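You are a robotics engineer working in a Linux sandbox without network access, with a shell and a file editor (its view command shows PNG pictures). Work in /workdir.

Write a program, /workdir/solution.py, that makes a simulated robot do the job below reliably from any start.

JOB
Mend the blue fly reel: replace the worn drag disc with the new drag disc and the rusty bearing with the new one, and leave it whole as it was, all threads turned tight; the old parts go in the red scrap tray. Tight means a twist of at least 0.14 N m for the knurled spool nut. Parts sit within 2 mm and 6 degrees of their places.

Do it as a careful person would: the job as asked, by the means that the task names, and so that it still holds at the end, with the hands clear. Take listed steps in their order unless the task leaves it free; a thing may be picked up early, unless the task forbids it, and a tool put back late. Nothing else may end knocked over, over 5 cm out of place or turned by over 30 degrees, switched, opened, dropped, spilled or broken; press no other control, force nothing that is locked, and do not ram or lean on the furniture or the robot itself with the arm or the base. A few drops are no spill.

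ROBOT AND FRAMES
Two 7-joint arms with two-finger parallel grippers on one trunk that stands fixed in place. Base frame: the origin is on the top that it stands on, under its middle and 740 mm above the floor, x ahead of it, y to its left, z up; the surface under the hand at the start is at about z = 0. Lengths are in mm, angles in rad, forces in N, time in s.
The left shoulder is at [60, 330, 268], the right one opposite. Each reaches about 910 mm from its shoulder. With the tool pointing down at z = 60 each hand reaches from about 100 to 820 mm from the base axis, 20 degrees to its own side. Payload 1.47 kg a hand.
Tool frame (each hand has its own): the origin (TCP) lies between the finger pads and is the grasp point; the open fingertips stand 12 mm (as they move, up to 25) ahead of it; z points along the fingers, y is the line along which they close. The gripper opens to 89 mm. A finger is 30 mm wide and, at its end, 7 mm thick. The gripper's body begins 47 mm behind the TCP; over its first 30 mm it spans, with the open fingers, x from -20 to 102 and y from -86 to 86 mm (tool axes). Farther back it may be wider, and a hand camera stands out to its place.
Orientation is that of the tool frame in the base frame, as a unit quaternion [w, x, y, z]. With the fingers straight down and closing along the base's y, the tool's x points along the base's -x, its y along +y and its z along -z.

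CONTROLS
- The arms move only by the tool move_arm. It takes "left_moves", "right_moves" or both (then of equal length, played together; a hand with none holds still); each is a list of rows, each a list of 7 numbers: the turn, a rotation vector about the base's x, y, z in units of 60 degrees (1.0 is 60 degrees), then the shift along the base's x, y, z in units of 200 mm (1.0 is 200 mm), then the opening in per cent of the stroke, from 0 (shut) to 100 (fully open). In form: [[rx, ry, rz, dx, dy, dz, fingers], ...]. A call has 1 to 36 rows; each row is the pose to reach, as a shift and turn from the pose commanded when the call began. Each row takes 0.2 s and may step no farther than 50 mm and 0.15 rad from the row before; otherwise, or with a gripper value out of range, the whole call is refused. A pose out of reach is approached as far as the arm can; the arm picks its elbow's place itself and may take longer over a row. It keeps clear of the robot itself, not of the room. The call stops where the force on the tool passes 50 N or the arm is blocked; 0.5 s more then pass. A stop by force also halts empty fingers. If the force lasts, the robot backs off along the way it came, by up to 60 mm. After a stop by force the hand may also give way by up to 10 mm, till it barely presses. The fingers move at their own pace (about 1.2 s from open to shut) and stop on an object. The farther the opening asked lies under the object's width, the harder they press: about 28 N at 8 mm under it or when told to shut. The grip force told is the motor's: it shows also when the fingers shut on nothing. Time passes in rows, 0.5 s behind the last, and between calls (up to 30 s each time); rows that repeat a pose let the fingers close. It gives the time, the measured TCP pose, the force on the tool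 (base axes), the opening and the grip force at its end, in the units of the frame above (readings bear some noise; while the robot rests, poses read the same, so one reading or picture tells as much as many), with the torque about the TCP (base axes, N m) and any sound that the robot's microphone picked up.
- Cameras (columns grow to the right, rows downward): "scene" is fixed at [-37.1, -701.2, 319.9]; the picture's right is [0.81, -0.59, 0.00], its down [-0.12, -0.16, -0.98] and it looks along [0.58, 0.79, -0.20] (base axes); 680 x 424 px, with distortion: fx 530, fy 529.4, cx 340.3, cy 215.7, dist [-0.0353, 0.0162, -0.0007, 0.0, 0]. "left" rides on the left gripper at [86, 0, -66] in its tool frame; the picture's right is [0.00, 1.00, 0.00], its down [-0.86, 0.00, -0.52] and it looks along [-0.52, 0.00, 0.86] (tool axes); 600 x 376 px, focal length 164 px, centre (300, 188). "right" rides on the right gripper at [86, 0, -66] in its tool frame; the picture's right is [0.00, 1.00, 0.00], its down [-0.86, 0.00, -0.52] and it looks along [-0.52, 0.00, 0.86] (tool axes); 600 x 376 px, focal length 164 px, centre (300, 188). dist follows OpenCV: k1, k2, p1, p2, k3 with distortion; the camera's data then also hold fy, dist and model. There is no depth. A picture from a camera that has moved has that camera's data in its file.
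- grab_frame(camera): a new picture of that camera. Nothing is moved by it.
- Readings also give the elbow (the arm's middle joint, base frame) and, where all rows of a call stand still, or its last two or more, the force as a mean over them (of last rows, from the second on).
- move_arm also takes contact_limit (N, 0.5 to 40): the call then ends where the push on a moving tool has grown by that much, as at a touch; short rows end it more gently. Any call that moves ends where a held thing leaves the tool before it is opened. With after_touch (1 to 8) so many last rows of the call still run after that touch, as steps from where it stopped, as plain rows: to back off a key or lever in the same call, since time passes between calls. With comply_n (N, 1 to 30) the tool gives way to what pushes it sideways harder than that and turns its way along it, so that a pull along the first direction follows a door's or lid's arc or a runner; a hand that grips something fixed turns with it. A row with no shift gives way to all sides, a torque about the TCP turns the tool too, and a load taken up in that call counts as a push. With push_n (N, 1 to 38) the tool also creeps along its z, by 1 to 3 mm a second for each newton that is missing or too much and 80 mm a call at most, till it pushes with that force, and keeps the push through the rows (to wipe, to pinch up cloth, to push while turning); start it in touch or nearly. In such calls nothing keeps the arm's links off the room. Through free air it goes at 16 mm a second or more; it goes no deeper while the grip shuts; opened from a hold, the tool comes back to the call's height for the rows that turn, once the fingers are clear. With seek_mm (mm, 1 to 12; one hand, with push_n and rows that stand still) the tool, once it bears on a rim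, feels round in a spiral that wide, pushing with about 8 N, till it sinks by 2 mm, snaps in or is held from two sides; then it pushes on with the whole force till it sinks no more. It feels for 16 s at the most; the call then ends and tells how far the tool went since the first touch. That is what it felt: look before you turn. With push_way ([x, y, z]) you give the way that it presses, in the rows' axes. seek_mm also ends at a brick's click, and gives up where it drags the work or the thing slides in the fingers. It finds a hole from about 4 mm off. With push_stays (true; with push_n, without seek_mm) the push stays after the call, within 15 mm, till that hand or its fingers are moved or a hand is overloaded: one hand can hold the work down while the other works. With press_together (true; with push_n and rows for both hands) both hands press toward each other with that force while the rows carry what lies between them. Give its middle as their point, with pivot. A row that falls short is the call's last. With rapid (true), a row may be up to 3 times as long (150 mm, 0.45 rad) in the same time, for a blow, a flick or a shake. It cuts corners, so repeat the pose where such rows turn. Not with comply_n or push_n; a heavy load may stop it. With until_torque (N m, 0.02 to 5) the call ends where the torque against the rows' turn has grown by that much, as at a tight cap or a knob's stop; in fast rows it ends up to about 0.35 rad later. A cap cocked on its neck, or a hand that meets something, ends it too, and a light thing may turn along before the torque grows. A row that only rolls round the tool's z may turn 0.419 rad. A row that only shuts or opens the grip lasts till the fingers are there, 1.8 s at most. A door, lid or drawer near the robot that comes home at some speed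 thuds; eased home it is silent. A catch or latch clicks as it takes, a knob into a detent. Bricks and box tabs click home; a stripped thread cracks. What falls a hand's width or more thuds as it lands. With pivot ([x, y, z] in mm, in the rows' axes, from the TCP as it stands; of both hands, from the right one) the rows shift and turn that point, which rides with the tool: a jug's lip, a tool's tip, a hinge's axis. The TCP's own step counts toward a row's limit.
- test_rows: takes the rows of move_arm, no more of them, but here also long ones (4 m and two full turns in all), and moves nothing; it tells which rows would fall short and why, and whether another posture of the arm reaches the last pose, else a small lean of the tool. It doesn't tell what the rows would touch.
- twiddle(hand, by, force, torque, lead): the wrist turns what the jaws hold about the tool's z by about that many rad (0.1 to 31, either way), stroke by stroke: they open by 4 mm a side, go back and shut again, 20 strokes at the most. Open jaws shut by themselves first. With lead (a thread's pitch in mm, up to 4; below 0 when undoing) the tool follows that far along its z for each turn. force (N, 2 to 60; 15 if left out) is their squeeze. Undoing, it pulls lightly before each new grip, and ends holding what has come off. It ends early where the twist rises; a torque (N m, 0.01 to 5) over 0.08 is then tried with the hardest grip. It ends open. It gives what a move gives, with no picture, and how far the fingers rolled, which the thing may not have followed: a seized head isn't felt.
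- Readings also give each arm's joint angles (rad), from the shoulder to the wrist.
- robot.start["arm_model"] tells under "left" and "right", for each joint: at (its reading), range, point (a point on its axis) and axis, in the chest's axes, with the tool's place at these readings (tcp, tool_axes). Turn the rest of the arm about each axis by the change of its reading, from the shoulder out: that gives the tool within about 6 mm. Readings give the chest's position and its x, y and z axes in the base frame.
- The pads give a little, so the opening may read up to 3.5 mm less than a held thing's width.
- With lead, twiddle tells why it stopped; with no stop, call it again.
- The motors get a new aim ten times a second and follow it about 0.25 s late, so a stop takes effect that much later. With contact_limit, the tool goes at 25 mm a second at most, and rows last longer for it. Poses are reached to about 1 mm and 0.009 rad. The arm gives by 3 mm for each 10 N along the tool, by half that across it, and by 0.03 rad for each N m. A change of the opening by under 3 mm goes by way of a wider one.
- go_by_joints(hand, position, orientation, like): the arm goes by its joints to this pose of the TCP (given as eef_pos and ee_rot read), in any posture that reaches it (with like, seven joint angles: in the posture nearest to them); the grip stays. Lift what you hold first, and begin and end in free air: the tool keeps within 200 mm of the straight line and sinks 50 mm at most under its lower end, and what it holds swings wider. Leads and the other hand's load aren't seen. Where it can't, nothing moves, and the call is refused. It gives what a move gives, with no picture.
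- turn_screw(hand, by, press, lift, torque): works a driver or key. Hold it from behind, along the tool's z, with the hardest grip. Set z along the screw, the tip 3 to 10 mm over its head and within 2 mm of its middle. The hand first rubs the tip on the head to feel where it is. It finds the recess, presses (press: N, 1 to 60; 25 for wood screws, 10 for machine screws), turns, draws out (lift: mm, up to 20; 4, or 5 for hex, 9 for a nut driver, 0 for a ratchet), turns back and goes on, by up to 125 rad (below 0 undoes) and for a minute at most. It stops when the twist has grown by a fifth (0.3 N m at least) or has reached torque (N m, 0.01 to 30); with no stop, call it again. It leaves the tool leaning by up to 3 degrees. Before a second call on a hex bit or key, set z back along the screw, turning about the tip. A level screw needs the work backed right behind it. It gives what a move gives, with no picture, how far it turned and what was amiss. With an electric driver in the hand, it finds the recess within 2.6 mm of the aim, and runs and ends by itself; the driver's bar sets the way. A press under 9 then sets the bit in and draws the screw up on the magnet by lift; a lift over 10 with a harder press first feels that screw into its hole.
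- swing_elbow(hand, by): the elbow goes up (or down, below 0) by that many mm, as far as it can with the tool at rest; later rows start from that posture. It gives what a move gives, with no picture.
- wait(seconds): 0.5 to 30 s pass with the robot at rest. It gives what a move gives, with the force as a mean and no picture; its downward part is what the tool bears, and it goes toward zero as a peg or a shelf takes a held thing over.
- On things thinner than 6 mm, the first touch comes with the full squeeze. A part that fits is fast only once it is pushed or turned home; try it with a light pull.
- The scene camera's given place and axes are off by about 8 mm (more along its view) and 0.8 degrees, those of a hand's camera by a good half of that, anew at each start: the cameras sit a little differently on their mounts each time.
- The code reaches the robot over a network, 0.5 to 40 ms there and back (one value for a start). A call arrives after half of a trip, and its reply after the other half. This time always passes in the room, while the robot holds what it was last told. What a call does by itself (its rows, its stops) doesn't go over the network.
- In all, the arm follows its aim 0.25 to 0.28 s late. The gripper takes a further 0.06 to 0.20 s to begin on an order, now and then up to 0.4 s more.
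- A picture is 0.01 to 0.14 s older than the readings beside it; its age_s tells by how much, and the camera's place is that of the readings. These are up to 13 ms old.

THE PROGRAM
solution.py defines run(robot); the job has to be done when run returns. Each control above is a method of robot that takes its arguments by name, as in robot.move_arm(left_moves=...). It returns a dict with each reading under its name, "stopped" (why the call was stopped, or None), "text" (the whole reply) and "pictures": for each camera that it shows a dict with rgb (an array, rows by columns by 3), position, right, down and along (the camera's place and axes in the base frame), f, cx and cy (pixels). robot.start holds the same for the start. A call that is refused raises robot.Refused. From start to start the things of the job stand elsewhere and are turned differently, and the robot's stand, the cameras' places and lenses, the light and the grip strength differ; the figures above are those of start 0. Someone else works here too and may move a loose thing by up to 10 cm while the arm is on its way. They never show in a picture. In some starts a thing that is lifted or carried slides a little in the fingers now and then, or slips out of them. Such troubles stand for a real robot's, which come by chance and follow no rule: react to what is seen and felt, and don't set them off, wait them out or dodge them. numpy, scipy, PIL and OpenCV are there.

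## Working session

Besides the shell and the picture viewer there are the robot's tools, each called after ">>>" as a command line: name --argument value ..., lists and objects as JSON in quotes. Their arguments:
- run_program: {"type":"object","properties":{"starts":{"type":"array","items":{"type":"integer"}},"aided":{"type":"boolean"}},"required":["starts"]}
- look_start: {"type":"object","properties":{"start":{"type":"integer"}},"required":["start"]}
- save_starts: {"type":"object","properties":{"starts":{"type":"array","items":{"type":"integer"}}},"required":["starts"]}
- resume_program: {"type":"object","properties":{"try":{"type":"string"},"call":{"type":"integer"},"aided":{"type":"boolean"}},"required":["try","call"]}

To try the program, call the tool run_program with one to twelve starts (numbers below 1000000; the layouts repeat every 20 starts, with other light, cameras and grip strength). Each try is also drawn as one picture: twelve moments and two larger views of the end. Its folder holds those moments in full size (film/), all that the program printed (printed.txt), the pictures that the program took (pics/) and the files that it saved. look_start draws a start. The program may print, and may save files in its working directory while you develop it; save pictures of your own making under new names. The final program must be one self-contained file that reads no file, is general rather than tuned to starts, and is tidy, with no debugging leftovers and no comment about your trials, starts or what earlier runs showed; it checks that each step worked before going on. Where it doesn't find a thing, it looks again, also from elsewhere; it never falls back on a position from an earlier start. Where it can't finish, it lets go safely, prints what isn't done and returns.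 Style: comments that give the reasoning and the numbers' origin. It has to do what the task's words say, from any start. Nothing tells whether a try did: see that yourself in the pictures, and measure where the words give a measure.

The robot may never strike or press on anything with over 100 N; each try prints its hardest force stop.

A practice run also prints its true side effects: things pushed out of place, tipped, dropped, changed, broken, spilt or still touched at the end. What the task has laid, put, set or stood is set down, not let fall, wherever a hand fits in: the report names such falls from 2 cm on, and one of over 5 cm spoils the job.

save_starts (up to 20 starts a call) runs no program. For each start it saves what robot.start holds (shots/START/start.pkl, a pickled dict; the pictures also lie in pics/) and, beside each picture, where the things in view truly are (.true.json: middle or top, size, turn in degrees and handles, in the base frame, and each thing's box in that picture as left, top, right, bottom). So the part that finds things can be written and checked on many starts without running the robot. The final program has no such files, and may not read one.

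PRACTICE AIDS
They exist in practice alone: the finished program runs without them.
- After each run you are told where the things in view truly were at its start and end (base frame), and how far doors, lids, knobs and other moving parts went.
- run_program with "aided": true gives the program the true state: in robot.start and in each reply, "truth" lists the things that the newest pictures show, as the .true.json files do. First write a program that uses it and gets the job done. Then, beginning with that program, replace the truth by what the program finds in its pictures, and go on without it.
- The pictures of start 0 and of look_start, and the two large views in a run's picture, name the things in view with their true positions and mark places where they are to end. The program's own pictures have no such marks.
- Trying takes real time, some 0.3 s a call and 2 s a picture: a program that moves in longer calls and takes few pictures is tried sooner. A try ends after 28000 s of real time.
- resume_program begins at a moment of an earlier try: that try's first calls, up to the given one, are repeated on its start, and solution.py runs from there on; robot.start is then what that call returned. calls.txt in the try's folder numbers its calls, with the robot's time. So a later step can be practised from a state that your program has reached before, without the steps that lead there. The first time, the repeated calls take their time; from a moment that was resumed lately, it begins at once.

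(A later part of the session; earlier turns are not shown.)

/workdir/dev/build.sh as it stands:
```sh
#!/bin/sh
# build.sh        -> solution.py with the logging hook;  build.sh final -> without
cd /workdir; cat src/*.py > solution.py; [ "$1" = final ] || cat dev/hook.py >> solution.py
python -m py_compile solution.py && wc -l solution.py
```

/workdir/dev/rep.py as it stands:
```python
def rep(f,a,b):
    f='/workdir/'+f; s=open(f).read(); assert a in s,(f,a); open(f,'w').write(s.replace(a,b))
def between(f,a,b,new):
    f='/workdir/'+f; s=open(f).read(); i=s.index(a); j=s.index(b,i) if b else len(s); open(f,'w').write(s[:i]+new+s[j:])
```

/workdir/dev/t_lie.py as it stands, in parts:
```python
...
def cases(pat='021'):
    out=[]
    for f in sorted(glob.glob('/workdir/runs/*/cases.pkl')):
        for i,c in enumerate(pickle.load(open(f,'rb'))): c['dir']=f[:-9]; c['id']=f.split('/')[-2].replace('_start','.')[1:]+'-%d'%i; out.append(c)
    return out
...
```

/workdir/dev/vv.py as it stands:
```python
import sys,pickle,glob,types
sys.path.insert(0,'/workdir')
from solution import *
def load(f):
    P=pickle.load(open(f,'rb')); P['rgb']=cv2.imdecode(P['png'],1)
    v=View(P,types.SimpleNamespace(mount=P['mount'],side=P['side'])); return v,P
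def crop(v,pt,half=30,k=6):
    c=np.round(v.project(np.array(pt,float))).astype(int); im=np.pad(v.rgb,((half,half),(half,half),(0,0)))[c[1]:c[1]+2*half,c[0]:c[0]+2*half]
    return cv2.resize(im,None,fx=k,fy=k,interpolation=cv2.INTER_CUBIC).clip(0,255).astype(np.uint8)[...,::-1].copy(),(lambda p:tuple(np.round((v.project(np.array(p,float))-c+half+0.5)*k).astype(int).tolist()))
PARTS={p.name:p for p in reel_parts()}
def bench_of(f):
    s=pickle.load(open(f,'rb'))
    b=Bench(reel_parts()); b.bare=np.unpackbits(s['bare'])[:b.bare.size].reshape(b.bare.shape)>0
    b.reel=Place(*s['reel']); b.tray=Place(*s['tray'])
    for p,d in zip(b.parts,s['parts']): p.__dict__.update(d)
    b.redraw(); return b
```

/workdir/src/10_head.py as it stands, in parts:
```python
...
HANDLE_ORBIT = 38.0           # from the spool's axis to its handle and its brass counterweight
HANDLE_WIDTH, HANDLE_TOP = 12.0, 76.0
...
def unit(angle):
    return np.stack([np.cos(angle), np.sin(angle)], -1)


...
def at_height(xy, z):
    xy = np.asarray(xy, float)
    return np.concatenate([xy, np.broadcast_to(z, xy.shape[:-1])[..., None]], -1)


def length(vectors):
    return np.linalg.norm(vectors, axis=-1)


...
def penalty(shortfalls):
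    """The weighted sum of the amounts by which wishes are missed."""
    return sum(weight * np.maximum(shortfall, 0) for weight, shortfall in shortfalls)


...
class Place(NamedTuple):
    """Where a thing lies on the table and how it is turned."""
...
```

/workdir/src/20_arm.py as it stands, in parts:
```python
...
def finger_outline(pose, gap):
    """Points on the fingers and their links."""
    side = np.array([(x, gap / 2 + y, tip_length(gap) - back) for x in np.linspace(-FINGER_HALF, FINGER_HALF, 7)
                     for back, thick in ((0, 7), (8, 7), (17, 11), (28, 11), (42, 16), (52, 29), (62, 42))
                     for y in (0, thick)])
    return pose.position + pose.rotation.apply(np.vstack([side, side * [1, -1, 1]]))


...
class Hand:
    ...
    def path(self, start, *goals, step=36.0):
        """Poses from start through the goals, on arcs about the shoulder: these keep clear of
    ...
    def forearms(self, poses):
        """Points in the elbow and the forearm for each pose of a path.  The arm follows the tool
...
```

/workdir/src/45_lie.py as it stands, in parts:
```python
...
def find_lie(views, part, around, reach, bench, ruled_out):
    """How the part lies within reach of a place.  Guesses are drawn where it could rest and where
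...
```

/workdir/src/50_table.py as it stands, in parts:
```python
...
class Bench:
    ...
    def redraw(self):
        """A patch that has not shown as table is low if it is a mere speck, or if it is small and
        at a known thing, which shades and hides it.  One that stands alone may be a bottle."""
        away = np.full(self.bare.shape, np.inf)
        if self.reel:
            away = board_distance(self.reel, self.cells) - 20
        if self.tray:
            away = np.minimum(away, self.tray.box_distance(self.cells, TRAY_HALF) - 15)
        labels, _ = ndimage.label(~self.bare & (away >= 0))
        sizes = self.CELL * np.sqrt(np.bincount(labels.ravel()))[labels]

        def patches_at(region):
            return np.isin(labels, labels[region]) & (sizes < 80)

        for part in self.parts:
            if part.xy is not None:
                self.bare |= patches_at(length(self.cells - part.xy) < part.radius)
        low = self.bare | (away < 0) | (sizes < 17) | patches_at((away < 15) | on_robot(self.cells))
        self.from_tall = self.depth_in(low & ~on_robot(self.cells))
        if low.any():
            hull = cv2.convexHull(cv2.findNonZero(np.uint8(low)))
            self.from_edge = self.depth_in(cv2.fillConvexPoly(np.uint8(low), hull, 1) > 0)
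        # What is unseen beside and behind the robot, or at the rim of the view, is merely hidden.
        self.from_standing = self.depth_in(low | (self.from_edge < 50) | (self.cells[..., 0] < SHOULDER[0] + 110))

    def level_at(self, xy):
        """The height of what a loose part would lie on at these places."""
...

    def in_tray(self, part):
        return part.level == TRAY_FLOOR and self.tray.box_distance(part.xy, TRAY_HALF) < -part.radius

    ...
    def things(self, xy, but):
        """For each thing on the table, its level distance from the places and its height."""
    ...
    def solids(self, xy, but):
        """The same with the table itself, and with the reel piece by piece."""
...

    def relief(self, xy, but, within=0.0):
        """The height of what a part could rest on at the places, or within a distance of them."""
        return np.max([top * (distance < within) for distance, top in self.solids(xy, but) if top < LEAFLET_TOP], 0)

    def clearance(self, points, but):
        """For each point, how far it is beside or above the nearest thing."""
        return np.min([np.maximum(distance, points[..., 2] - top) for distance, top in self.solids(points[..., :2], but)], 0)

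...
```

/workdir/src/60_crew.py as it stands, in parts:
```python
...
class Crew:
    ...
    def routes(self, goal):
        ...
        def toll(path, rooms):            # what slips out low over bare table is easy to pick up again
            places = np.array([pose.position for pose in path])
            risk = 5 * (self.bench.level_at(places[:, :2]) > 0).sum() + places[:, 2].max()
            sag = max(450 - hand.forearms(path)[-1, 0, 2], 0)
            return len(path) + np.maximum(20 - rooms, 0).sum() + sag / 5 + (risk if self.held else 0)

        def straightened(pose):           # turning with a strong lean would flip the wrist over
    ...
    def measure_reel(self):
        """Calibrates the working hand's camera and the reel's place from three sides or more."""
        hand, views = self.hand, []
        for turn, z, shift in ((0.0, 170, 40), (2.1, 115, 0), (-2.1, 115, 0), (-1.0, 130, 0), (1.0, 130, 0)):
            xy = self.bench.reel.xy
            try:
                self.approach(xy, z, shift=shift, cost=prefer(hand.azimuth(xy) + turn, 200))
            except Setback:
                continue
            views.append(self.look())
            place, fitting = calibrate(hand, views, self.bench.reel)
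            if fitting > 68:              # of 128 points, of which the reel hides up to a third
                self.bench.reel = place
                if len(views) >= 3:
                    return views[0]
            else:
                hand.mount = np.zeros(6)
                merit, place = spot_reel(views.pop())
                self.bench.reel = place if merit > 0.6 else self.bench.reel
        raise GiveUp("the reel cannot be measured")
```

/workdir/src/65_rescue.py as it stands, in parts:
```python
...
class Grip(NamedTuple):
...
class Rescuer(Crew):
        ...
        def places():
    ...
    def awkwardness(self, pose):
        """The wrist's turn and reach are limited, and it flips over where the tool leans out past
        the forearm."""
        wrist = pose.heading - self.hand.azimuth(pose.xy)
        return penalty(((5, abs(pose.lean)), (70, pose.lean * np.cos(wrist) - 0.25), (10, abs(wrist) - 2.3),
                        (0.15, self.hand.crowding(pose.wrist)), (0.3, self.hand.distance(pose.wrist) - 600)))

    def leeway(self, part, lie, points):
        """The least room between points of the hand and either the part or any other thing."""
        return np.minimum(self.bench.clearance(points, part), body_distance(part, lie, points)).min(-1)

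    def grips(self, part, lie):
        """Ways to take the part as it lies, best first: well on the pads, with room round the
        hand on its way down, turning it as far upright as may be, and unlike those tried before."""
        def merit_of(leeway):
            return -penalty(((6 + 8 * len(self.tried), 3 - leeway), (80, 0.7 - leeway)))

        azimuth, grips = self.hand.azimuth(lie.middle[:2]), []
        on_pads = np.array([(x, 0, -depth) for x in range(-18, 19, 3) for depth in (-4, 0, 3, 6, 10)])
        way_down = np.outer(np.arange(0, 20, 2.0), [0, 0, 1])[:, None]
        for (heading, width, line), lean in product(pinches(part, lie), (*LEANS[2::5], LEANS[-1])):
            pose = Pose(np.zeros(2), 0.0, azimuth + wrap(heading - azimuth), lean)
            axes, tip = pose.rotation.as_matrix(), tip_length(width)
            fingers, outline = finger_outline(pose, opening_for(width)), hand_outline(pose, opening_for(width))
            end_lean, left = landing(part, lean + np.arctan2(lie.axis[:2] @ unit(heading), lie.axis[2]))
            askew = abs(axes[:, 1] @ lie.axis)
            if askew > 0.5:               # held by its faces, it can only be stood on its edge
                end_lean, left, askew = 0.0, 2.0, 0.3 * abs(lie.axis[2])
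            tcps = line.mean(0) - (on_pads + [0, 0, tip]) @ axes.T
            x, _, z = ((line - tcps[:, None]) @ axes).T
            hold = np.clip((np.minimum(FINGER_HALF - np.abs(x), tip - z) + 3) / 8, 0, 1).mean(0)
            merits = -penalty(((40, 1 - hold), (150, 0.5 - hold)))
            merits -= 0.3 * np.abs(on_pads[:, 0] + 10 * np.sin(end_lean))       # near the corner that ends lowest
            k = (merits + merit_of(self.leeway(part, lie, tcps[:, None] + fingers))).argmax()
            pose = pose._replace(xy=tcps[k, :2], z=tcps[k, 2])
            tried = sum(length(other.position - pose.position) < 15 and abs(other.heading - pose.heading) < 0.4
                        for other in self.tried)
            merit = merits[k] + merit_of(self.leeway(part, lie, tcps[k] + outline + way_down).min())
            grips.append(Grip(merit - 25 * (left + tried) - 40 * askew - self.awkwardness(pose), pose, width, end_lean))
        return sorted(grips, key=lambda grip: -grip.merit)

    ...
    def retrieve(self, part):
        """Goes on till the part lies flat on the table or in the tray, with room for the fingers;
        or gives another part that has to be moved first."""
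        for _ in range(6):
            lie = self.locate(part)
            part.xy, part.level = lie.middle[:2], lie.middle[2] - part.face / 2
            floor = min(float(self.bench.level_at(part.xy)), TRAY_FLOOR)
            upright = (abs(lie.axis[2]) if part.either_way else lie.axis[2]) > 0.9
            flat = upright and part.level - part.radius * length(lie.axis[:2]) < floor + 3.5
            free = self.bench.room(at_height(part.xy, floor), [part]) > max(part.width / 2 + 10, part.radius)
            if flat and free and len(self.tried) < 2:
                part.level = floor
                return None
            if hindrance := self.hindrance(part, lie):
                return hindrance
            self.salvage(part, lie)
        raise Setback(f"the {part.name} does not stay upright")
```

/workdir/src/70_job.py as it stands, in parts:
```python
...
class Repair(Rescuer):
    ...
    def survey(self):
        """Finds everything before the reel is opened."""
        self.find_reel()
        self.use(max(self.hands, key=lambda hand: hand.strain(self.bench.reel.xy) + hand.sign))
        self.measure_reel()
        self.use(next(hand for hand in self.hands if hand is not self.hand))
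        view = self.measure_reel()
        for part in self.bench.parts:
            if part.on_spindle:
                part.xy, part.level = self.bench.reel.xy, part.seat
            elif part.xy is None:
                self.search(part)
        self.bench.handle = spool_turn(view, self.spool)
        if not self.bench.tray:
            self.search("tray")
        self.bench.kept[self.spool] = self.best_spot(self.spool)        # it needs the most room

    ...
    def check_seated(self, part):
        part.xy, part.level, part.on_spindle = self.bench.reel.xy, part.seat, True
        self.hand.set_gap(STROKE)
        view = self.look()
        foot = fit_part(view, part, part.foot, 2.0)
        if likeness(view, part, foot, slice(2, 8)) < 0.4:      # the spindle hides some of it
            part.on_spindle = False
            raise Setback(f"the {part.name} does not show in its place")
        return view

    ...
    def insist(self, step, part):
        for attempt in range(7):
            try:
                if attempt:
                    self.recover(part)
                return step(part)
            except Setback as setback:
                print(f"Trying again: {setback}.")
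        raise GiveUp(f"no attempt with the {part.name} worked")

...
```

```bash
cd /workdir; export OMP_NUM_THREADS=1; python - <<'E'
import sys; sys.path.insert(0,'dev')
from rep import *
between('src/50_table.py','''        for part in self.parts:
            if part.on_spindle:
                solids +=''','    def relief','''        for part in self.parts:
            if part is not but:
                solids += [(length(xy - part.xy) - tube.outer, part.level + tube.top) for tube in part.tubes]
            if part is not but and part.radius > HANDLE_ORBIT:
                handle = part.xy + HANDLE_ORBIT * unit(self.handle + part.yaw)
                solids.append((length(xy - handle) - HANDLE_WIDTH / 2, part.level + HANDLE_TOP - part.seat))
        return self.things(xy, [*self.parts, "reel"]) + solids

''')
rep('src/60_crew.py','''            risk = 5 * (self.bench.level_at(places[:, :2]) > 0).sum() + places[:, 2].max()
            sag = max(450 - hand.forearms(path)[-1, 0, 2], 0)
            return len(path) + np.maximum(20 - rooms, 0).sum() + sag / 5 + (risk if self.held else 0)
''','''            sag, risk = max(450 - hand.forearms(path)[-1, 0, 2], 0), 0.0
            if self.held:
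                over_things = self.bench.relief(places[:, :2], self.held, self.held.radius + 10) > 0
                risk = 6 * over_things.sum() + places[:, 2].max()
            return len(path) + np.maximum(20 - rooms, 0).sum() + sag / 5 + risk
''')
rep('src/65_rescue.py','''            k = (merits + merit_of(self.leeway(part, lie, tcps[:, None] + fingers))).argmax()
''','''            shut = self.bench.clearance(tcps[:, None] + finger_outline(pose, width), part).min(-1)
            merits -= penalty([(60, -shut)])                                     # they would shut on something else
            k = (merits + merit_of(self.leeway(part, lie, tcps[:, None] + fingers))).argmax()
''')
rep('src/65_rescue.py','''            grips.append(Grip(merit - 25 * (left + tried) - 40 * askew - self.awkwardness(pose), pose, width, end_lean))
''','''            merit -= 25 * left + 35 * tried + 40 * askew + self.awkwardness(pose)
            grips.append(Grip(merit, pose, width, end_lean))
''')
rep('src/65_rescue.py','''        """Goes on till the part lies flat on the table or in the tray, with room for the fingers;
        or gives another part that has to be moved first."""''','''        """Goes on till the part lies flat on its seat, on the table or in the tray, with room for
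        the fingers; or gives another part that has to be moved first."""''')
rep('src/65_rescue.py','''            if flat and free and len(self.tried) < 2:
                part.level = floor
                return None
''','''            if flat and free and len(self.tried) < 2:
                part.level = floor
                return None
            if upright and length(part.foot - at_height(self.bench.reel.xy, part.seat)) < 3.5 and len(self.tried) < 2:
                self.bench.seat(part)
                return None
''')
rep('src/50_table.py','''    def in_tray(self, part):''','''    def seat(self, part):
        part.xy, part.level, part.on_spindle = self.reel.xy, part.seat, True

    def in_tray(self, part):''')
rep('src/70_job.py','''        part.xy, part.level, part.on_spindle = self.bench.reel.xy, part.seat, True
''','''        self.bench.seat(part)
''')
rep('src/70_job.py','''                part.xy, part.level = self.bench.reel.xy, part.seat
''','''                self.bench.seat(part)
''')
rep('src/70_job.py','for attempt in range(7):','for attempt in range(10):')
rep('src/60_crew.py','place if merit > 0.6 else','place if merit > 0.3 else')
E
dev/build.sh; cat > dev/t_case.py <<'E'
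import sys; sys.path.insert(0,'dev')
from vv import *
for a in sys.argv[1:]:
    r,k=a.split('-'); d='runs/%s_start%s'%tuple(r.split('.')); c=pickle.load(open(d+'/cases.pkl','rb'))[int(k)]
    vs=[load(d+'/v%03d.pkl'%n) for n in c['close']]; P=vs[-1][1]
    b=bench_of(sorted(glob.glob(d+'/state*'))[0]); b.bare=np.unpackbits(c['bare'])[:b.bare.size].reshape(b.bare.shape)>0; b.tray=Place(*P['tray'])
    for p,(n,o,xy,l) in zip(b.parts,P['parts']): p.on_spindle,p.xy,p.level=o,xy,l
    b.redraw(); part=next(p for p in b.parts if p.name==c['part'])
    lie=find_lie([v for v,_ in vs],part,c['around'],c['reach'],b,[])
    print(a,'%.2f'%lie.merit,lie.middle.round(1),np.degrees(np.arccos(lie.axis[2])).round(),c['truth']['centre'],c['truth']['tilt'])
E
python dev/t_case.py 038.346-0 038.346-8
```

```text
2065 solution.pyTraceback (most recent call last):
  File "/workdir/dev/t_case.py", line 9, in <module>
    lie=find_lie([v for v,_ in vs],part,c['around'],c['reach'],b,[])
  File "/workdir/solution.py", line 2013, in find_lie
    ts=[v.truth.get(_TN.get(part.name,part.name)) for v in views]; t=next((t for t in ts[::-1] if t),None)
        ^^^^^^^
AttributeError: 'View' object has no attribute 'truth'
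```

```bash
cd /workdir; export OMP_NUM_THREADS=1; dev/build.sh final; python dev/t_case.py 038.346-0 038.346-8; python - <<'E'
import sys; sys.path.insert(0,'dev')
from vv import *
d='runs/038_start346'; c=pickle.load(open(d+'/cases.pkl','rb'))[0]
cv2.imwrite('pics/t.png',np.hstack([crop(load(d+'/v%03d.pkl'%n)[0],(175,104,39),50,2)[0] for n in c['close']]))
E
```

```text
1938 solution.py
038.346-0 0.66 [169.6 103.6  33.5] 15.0 [169.0, 104.0, 39.0] 14
038.346-8 0.62 [169.7 104.   33.5] 16.0 [169.0, 104.0, 39.0] 14
```

View /workdir/pics/t.png

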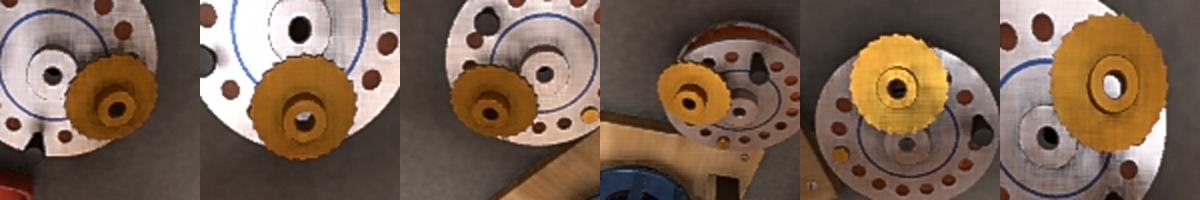

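```bash
cd /workdir; dev/build.sh; cp -r src dev/old/src_039
```

```text
2065 solution.py
```

>>> run_program --starts '[347,360,361,364,365,368,370,371,372,373,374,377]' --aided true

```text
start 347: the program ran to its end; ended at 954 s after 493 calls; force stops 0; side effects: none; picture: runs/039_start347/film.png
truly, at the start (base frame, mm): new drag disc middle [692.0, -156.0, 5.0], turned -63.0 degrees; new bearing middle [682.0, 201.0, 4.0], turned 44.0 degrees; reel spool middle [500.0, 48.0, 52.0], turned 0.0 degrees; knurled spool nut middle [500.0, 48.0, 72.0], turned 0.0 degrees; red scrap tray top [200.0, 148.0, 4.0], turned -3.0 degrees; reel leaflet middle [529.0, 353.0, 133.0], turned -2.0 degrees; scrap tray middle [200.0, 148.0, 11.0], turned -3.0 degrees
truly, at the end (base frame, mm): new drag disc middle [500.0, 48.0, 30.0], turned -90.0 degrees; new bearing middle [500.0, 48.0, 49.0], turned 43.0 degrees; reel spool middle [500.0, 48.0, 52.0], turned 0.0 degrees; knurled spool nut middle [500.0, 48.0, 72.0], turned 14.0 degrees; worn drag disc middle [184.0, 149.0, 9.0], turned 0.0 degrees; rusty bearing middle [233.0, 147.0, 8.0], turned 90.0 degrees; red scrap tray top [200.0, 148.0, 4.0], turned -3.0 degrees; reel leaflet middle [529.0, 353.0, 133.0], turned -2.0 degrees
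Trying again: the spool nut has not taken the thread.
The reel is mended and the old parts are in the tray.

start 360: the program ran to its end; ended at 832 s after 309 calls; force stops 0; side effects: none; picture: runs/039_start360/film.png
truly, at the start (base frame, mm): new drag disc middle [364.0, -241.0, 5.0], turned -158.0 degrees; new bearing middle [354.0, 125.0, 4.0], turned -43.0 degrees; reel spool middle [348.0, 0.0, 52.0], turned -90.0 degrees; knurled spool nut middle [348.0, 0.0, 72.0], turned -90.0 degrees; red scrap tray top [448.0, 300.0, 4.0], turned -93.0 degrees; scrap tray middle [448.0, 300.0, 11.0], turned -93.0 degrees; reel leaflet middle [598.0, -26.0, 133.0], turned -80.0 degrees
truly, at the end (base frame, mm): new drag disc middle [348.0, 0.0, 30.0], turned 180.0 degrees; clutch plate middle [348.0, 0.0, 40.0], turned -90.0 degrees; new bearing middle [348.0, 0.0, 49.0], turned -43.0 degrees; reel spool middle [348.0, 0.0, 52.0], turned -89.0 degrees; knurled spool nut middle [348.0, 0.0, 72.0], turned -167.0 degrees; worn drag disc middle [450.0, 317.0, 9.0], turned -77.0 degrees; rusty bearing middle [448.0, 266.0, 8.0], turned -73.0 degrees; red scrap tray top [448.0, 300.0, 4.0], turned -93.0 degrees
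The reel is mended and the old parts are in the tray.

start 361: the program ran to its end; ended at 887 s after 329 calls; force stops 0; side effects: none; picture: runs/039_start361/film.png
truly, at the start (base frame, mm): new drag disc middle [225.0, -166.0, 5.0], turned -175.0 degrees; new bearing middle [218.0, -255.0, 4.0], turned -37.0 degrees; reel spool middle [248.0, 0.0, 52.0], turned -90.0 degrees; knurled spool nut middle [248.0, 0.0, 72.0], turned -90.0 degrees; red scrap tray top [348.0, 300.0, 4.0], turned -93.0 degrees; reel leaflet middle [499.0, -112.0, 133.0], turned -80.0 degrees; scrap tray middle [348.0, 300.0, 11.0], turned -93.0 degrees
truly, at the end (base frame, mm): new drag disc middle [248.0, 0.0, 30.0], turned 180.0 degrees; clutch plate middle [248.0, 0.0, 40.0], turned -90.0 degrees; reel spool middle [248.0, 0.0, 52.0], turned -89.0 degrees; knurled spool nut middle [248.0, 0.0, 72.0], turned 82.0 degrees; worn drag disc middle [349.0, 317.0, 9.0], turned -48.0 degrees; rusty bearing middle [347.0, 266.0, 8.0], turned -73.0 degrees; red scrap tray top [348.0, 300.0, 4.0], turned -93.0 degrees
The reel is mended and the old parts are in the tray.

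start 364: the program ran to its end; ended at 851 s after 336 calls; force stops 0; side effects: none; picture: runs/039_start364/film.png
truly, at the start (base frame, mm): new drag disc middle [309.0, -347.0, 5.0], turned 78.0 degrees; new bearing middle [229.0, -182.0, 4.0], turned 145.0 degrees; reel spool middle [298.0, 0.0, 52.0], turned -90.0 degrees; knurled spool nut middle [298.0, 0.0, 72.0], turned -90.0 degrees; red scrap tray top [398.0, 300.0, 4.0], turned -93.0 degrees; reel leaflet middle [551.0, -153.0, 133.0], turned -90.0 degrees; scrap tray middle [398.0, 300.0, 11.0], turned -93.0 degrees
truly, at the end (base frame, mm): reel spool middle [298.0, 0.0, 52.0], turned -89.0 degrees; knurled spool nut middle [298.0, 0.0, 72.0], turned -75.0 degrees; worn drag disc middle [400.0, 316.0, 9.0], turned -77.0 degrees; rusty bearing middle [398.0, 265.0, 8.0], turned -75.0 degrees; red scrap tray top [398.0, 300.0, 4.0], turned -93.0 degrees
The reel is mended and the old parts are in the tray.

start 365: the program ran to its end; ended at 1142 s after 520 calls; force stops 0; side effects: none; picture: runs/039_start365/film.png
truly, at the start (base frame, mm): new drag disc middle [158.0, -33.0, 5.0], turned -132.0 degrees; new bearing middle [283.0, -166.0, 4.0], turned 69.0 degrees; reel spool middle [298.0, 0.0, 52.0], turned -90.0 degrees; knurled spool nut middle [298.0, 0.0, 72.0], turned -90.0 degrees; red scrap tray top [398.0, 300.0, 4.0], turned -93.0 degrees; scrap tray middle [398.0, 300.0, 11.0], turned -93.0 degrees; reel leaflet middle [524.0, -162.0, 133.0], turned -97.0 degrees
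truly, at the end (base frame, mm): new drag disc middle [298.0, 0.0, 30.0], turned -90.0 degrees; clutch plate middle [298.0, 0.0, 40.0], turned -90.0 degrees; new bearing middle [298.0, 0.0, 49.0], turned 44.0 degrees; reel spool middle [298.0, 0.0, 52.0], turned -92.0 degrees; knurled spool nut middle [298.0, 0.0, 72.0], turned 29.0 degrees; worn drag disc middle [402.0, 317.0, 9.0], turned -77.0 degrees; rusty bearing middle [398.0, 266.0, 8.0], turned -75.0 degrees; red scrap tray top [398.0, 300.0, 4.0], turned -93.0 degrees; reel leaflet middle [524.0, -162.0, 133.0], turned -97.0 degrees
Trying again: the fingers did not close on the new bearing.
Trying again: the new bearing has left the fingers.
The reel is mended and the old parts are in the tray.

start 368: the program ran to its end; ended at 886 s after 341 calls; force stops 0; side effects: none; picture: runs/039_start368/film.png
truly, at the start (base frame, mm): new drag disc middle [322.0, -434.0, 5.0], turned -130.0 degrees; new bearing middle [317.0, -343.0, 4.0], turned 56.0 degrees; reel spool middle [248.0, -100.0, 52.0], turned -90.0 degrees; knurled spool nut middle [248.0, -100.0, 72.0], turned -90.0 degrees; red scrap tray top [348.0, 200.0, 4.0], turned -93.0 degrees; reel leaflet middle [510.0, -114.0, 133.0], turned -90.0 degrees; reel oil bottle middle [578.0, -620.0, 48.0], turned -90.0 degrees; scrap tray middle [348.0, 200.0, 11.0], turned -93.0 degrees; reel cleaner bottle middle [598.0, -710.0, 70.0], turned -90.0 degrees
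truly, at the end (base frame, mm): reel spool middle [248.0, -100.0, 52.0], turned -89.0 degrees; knurled spool nut middle [248.0, -100.0, 72.0], turned -47.0 degrees; worn drag disc middle [348.0, 217.0, 9.0], turned 90.0 degrees; rusty bearing middle [350.0, 167.0, 8.0], turned 0.0 degrees; red scrap tray top [348.0, 200.0, 4.0], turned -93.0 degrees
The reel is mended and the old parts are in the tray.

start 370: the program ran to its end; ended at 1099 s after 489 calls; force stops 0; side effects: none; picture: runs/039_start370/film.png
truly, at the start (base frame, mm): new drag disc middle [300.0, -187.0, 5.0], turned 27.0 degrees; new bearing middle [206.0, -178.0, 4.0], turned -122.0 degrees; reel spool middle [198.0, -50.0, 52.0], turned -90.0 degrees; knurled spool nut middle [198.0, -50.0, 72.0], turned -90.0 degrees; red scrap tray top [298.0, 250.0, 4.0], turned -93.0 degrees; reel leaflet middle [498.0, -160.0, 133.0], turned -93.0 degrees; scrap tray middle [298.0, 250.0, 11.0], turned -93.0 degrees
truly, at the end (base frame, mm): new drag disc middle [198.0, -50.0, 30.0], turned -1.0 degrees; clutch plate middle [198.0, -50.0, 40.0], turned -90.0 degrees; new bearing middle [198.0, -50.0, 49.0], turned -122.0 degrees; reel spool middle [198.0, -50.0, 52.0], turned -91.0 degrees; knurled spool nut middle [198.0, -50.0, 72.0], turned 65.0 degrees; worn drag disc middle [298.0, 266.0, 9.0], turned -15.0 degrees; rusty bearing middle [296.0, 216.0, 8.0], turned 0.0 degrees; red scrap tray top [298.0, 250.0, 4.0], turned -93.0 degrees; reel leaflet middle [498.0, -160.0, 133.0], turned -93.0 degrees
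Trying again: the spool has left the fingers.
Trying again: the new drag disc has left the fingers.
Trying again: the clutch plate has left the fingers.
The reel is mended and the old parts are in the tray.

start 371: the program ran to its end; ended at 800 s after 299 calls; force stops 0; side effects: none; picture: runs/039_start371/film.png
truly, at the start (base frame, mm): new drag disc middle [351.0, -136.0, 5.0], turned -100.0 degrees; new bearing middle [228.0, -153.0, 4.0], turned -62.0 degrees; reel spool middle [248.0, 50.0, 52.0], turned -90.0 degrees; knurled spool nut middle [248.0, 50.0, 72.0], turned -90.0 degrees; red scrap tray top [348.0, 350.0, 4.0], turned -93.0 degrees; reel leaflet middle [531.0, 12.0, 133.0], turned -86.0 degrees; scrap tray middle [348.0, 350.0, 11.0], turned -93.0 degrees
truly, at the end (base frame, mm): new drag disc middle [248.0, 50.0, 30.0], turned -90.0 degrees; clutch plate middle [248.0, 51.0, 40.0], turned -90.0 degrees; new bearing middle [248.0, 50.0, 49.0], turned -62.0 degrees; reel spool middle [248.0, 50.0, 52.0], turned -89.0 degrees; knurled spool nut middle [248.0, 50.0, 72.0], turned 133.0 degrees; worn drag disc middle [348.0, 333.0, 9.0], turned -90.0 degrees; rusty bearing middle [351.0, 383.0, 8.0], turned -75.0 degrees; red scrap tray top [348.0, 350.0, 4.0], turned -93.0 degrees
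The reel is mended and the old parts are in the tray.

start 372: the program ran to its end; ended at 830 s after 304 calls; force stops 0; side effects: none; picture: runs/039_start372/film.png
truly, at the start (base frame, mm): new drag disc middle [199.0, -222.0, 5.0], turned -25.0 degrees; new bearing middle [347.0, -189.0, 4.0], turned 65.0 degrees; reel spool middle [248.0, -50.0, 52.0], turned -90.0 degrees; knurled spool nut middle [248.0, -50.0, 72.0], turned -90.0 degrees; red scrap tray top [348.0, 250.0, 4.0], turned -93.0 degrees; reel leaflet middle [554.0, -131.0, 133.0], turned -91.0 degrees; scrap tray middle [348.0, 250.0, 11.0], turned -93.0 degrees
truly, at the end (base frame, mm): reel spool middle [248.0, -49.0, 52.0], turned -90.0 degrees; knurled spool nut middle [248.0, -50.0, 72.0], turned 31.0 degrees; worn drag disc middle [352.0, 268.0, 9.0], turned -120.0 degrees; rusty bearing middle [348.0, 217.0, 8.0], turned -76.0 degrees; red scrap tray top [348.0, 250.0, 4.0], turned -93.0 degrees
The reel is mended and the old parts are in the tray.

start 373: the program ran to its end; ended at 892 s after 357 calls; force stops 0; side effects: none; picture: runs/039_start373/film.png
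truly, at the start (base frame, mm): new drag disc middle [212.0, -322.0, 5.0], turned 73.0 degrees; new bearing middle [165.0, -64.0, 4.0], turned -71.0 degrees; reel spool middle [248.0, -150.0, 52.0], turned -90.0 degrees; knurled spool nut middle [248.0, -150.0, 72.0], turned -90.0 degrees; red scrap tray top [348.0, 150.0, 4.0], turned -93.0 degrees; reel leaflet middle [513.0, -190.0, 133.0], turned -80.0 degrees; scrap tray middle [348.0, 150.0, 11.0], turned -93.0 degrees; reel oil bottle middle [578.0, -670.0, 48.0], turned -90.0 degrees
truly, at the end (base frame, mm): reel spool middle [248.0, -150.0, 52.0], turned -89.0 degrees; knurled spool nut middle [248.0, -150.0, 72.0], turned 59.0 degrees; worn drag disc middle [350.0, 168.0, 9.0], turned -150.0 degrees; rusty bearing middle [344.0, 114.0, 8.0], turned -180.0 degrees; red scrap tray top [348.0, 150.0, 4.0], turned -93.0 degrees; reel leaflet middle [513.0, -190.0, 133.0], turned -80.0 degrees
The reel is mended and the old parts are in the tray.

start 374: the program ran to its end; ended at 874 s after 332 calls; force stops 0; side effects: none; picture: runs/039_start374/film.png
truly, at the start (base frame, mm): new drag disc middle [224.0, -193.0, 5.0], turned -60.0 degrees; new bearing middle [315.0, -126.0, 4.0], turned 175.0 degrees; reel spool middle [248.0, 0.0, 52.0], turned -90.0 degrees; knurled spool nut middle [248.0, 0.0, 72.0], turned -90.0 degrees; red scrap tray top [348.0, 300.0, 4.0], turned -93.0 degrees; reel leaflet middle [526.0, -29.0, 133.0], turned -96.0 degrees; scrap tray middle [348.0, 300.0, 11.0], turned -93.0 degrees
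truly, at the end (base frame, mm): reel spool middle [248.0, 0.0, 52.0], turned -89.0 degrees; knurled spool nut middle [248.0, 0.0, 72.0], turned -75.0 degrees; worn drag disc middle [351.0, 315.0, 9.0], turned -33.0 degrees; rusty bearing middle [348.0, 265.0, 8.0], turned -75.0 degrees; red scrap tray top [348.0, 300.0, 4.0], turned -93.0 degrees
The reel is mended and the old parts are in the tray.

start 377: the program ran to its end; ended at 860 s after 352 calls; force stops 0; side effects: none; picture: runs/039_start377/film.png
truly, at the start (base frame, mm): new drag disc middle [197.0, -275.0, 5.0], turned 155.0 degrees; new bearing middle [304.0, -104.0, 4.0], turned -131.0 degrees; reel spool middle [298.0, 50.0, 52.0], turned -90.0 degrees; knurled spool nut middle [298.0, 50.0, 72.0], turned -90.0 degrees; red scrap tray top [398.0, 350.0, 4.0], turned -93.0 degrees; reel leaflet middle [570.0, 17.0, 133.0], turned -80.0 degrees; scrap tray middle [398.0, 350.0, 11.0], turned -93.0 degrees
truly, at the end (base frame, mm): new drag disc middle [298.0, 50.0, 30.0], turned 179.0 degrees; clutch plate middle [298.0, 50.0, 40.0], turned -90.0 degrees; new bearing middle [298.0, 50.0, 49.0], turned -131.0 degrees; reel spool middle [298.0, 50.0, 52.0], turned -89.0 degrees; knurled spool nut middle [298.0, 50.0, 72.0], turned 15.0 degrees; worn drag disc middle [402.0, 365.0, 9.0], turned -89.0 degrees; rusty bearing middle [398.0, 316.0, 8.0], turned -78.0 degrees; red scrap tray top [398.0, 350.0, 4.0], turned -93.0 degrees
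The reel is mended and the old parts are in the tray.
```

```bash
cd /workdir && ls && wc -l src/*.py && cat dev/build.sh && awk 'length>120 {print FILENAME": "FNR": "length}' src/*.py | head -80
```

```text
__pycache__
dev
pics
runs
shots
solution.py
src
start0
   213 src/10_head.py
   267 src/20_arm.py
    93 src/30_view.py
   185 src/40_find.py
   119 src/45_lie.py
   162 src/50_table.py
   332 src/60_crew.py
   217 src/65_rescue.py
   350 src/70_job.py
  1938 total
#!/bin/sh
# build.sh        -> solution.py with the logging hook;  build.sh final -> without
cd /workdir; cat src/*.py > solution.py; [ "$1" = final ] || cat dev/hook.py >> solution.py
python -m py_compile solution.py && wc -l solution.py
src/10_head.py: 210: 128
src/20_arm.py: 231: 122
src/20_arm.py: 235: 125
src/50_table.py: 116: 125
src/65_rescue.py: 143: 122
src/70_job.py: 168: 121
```

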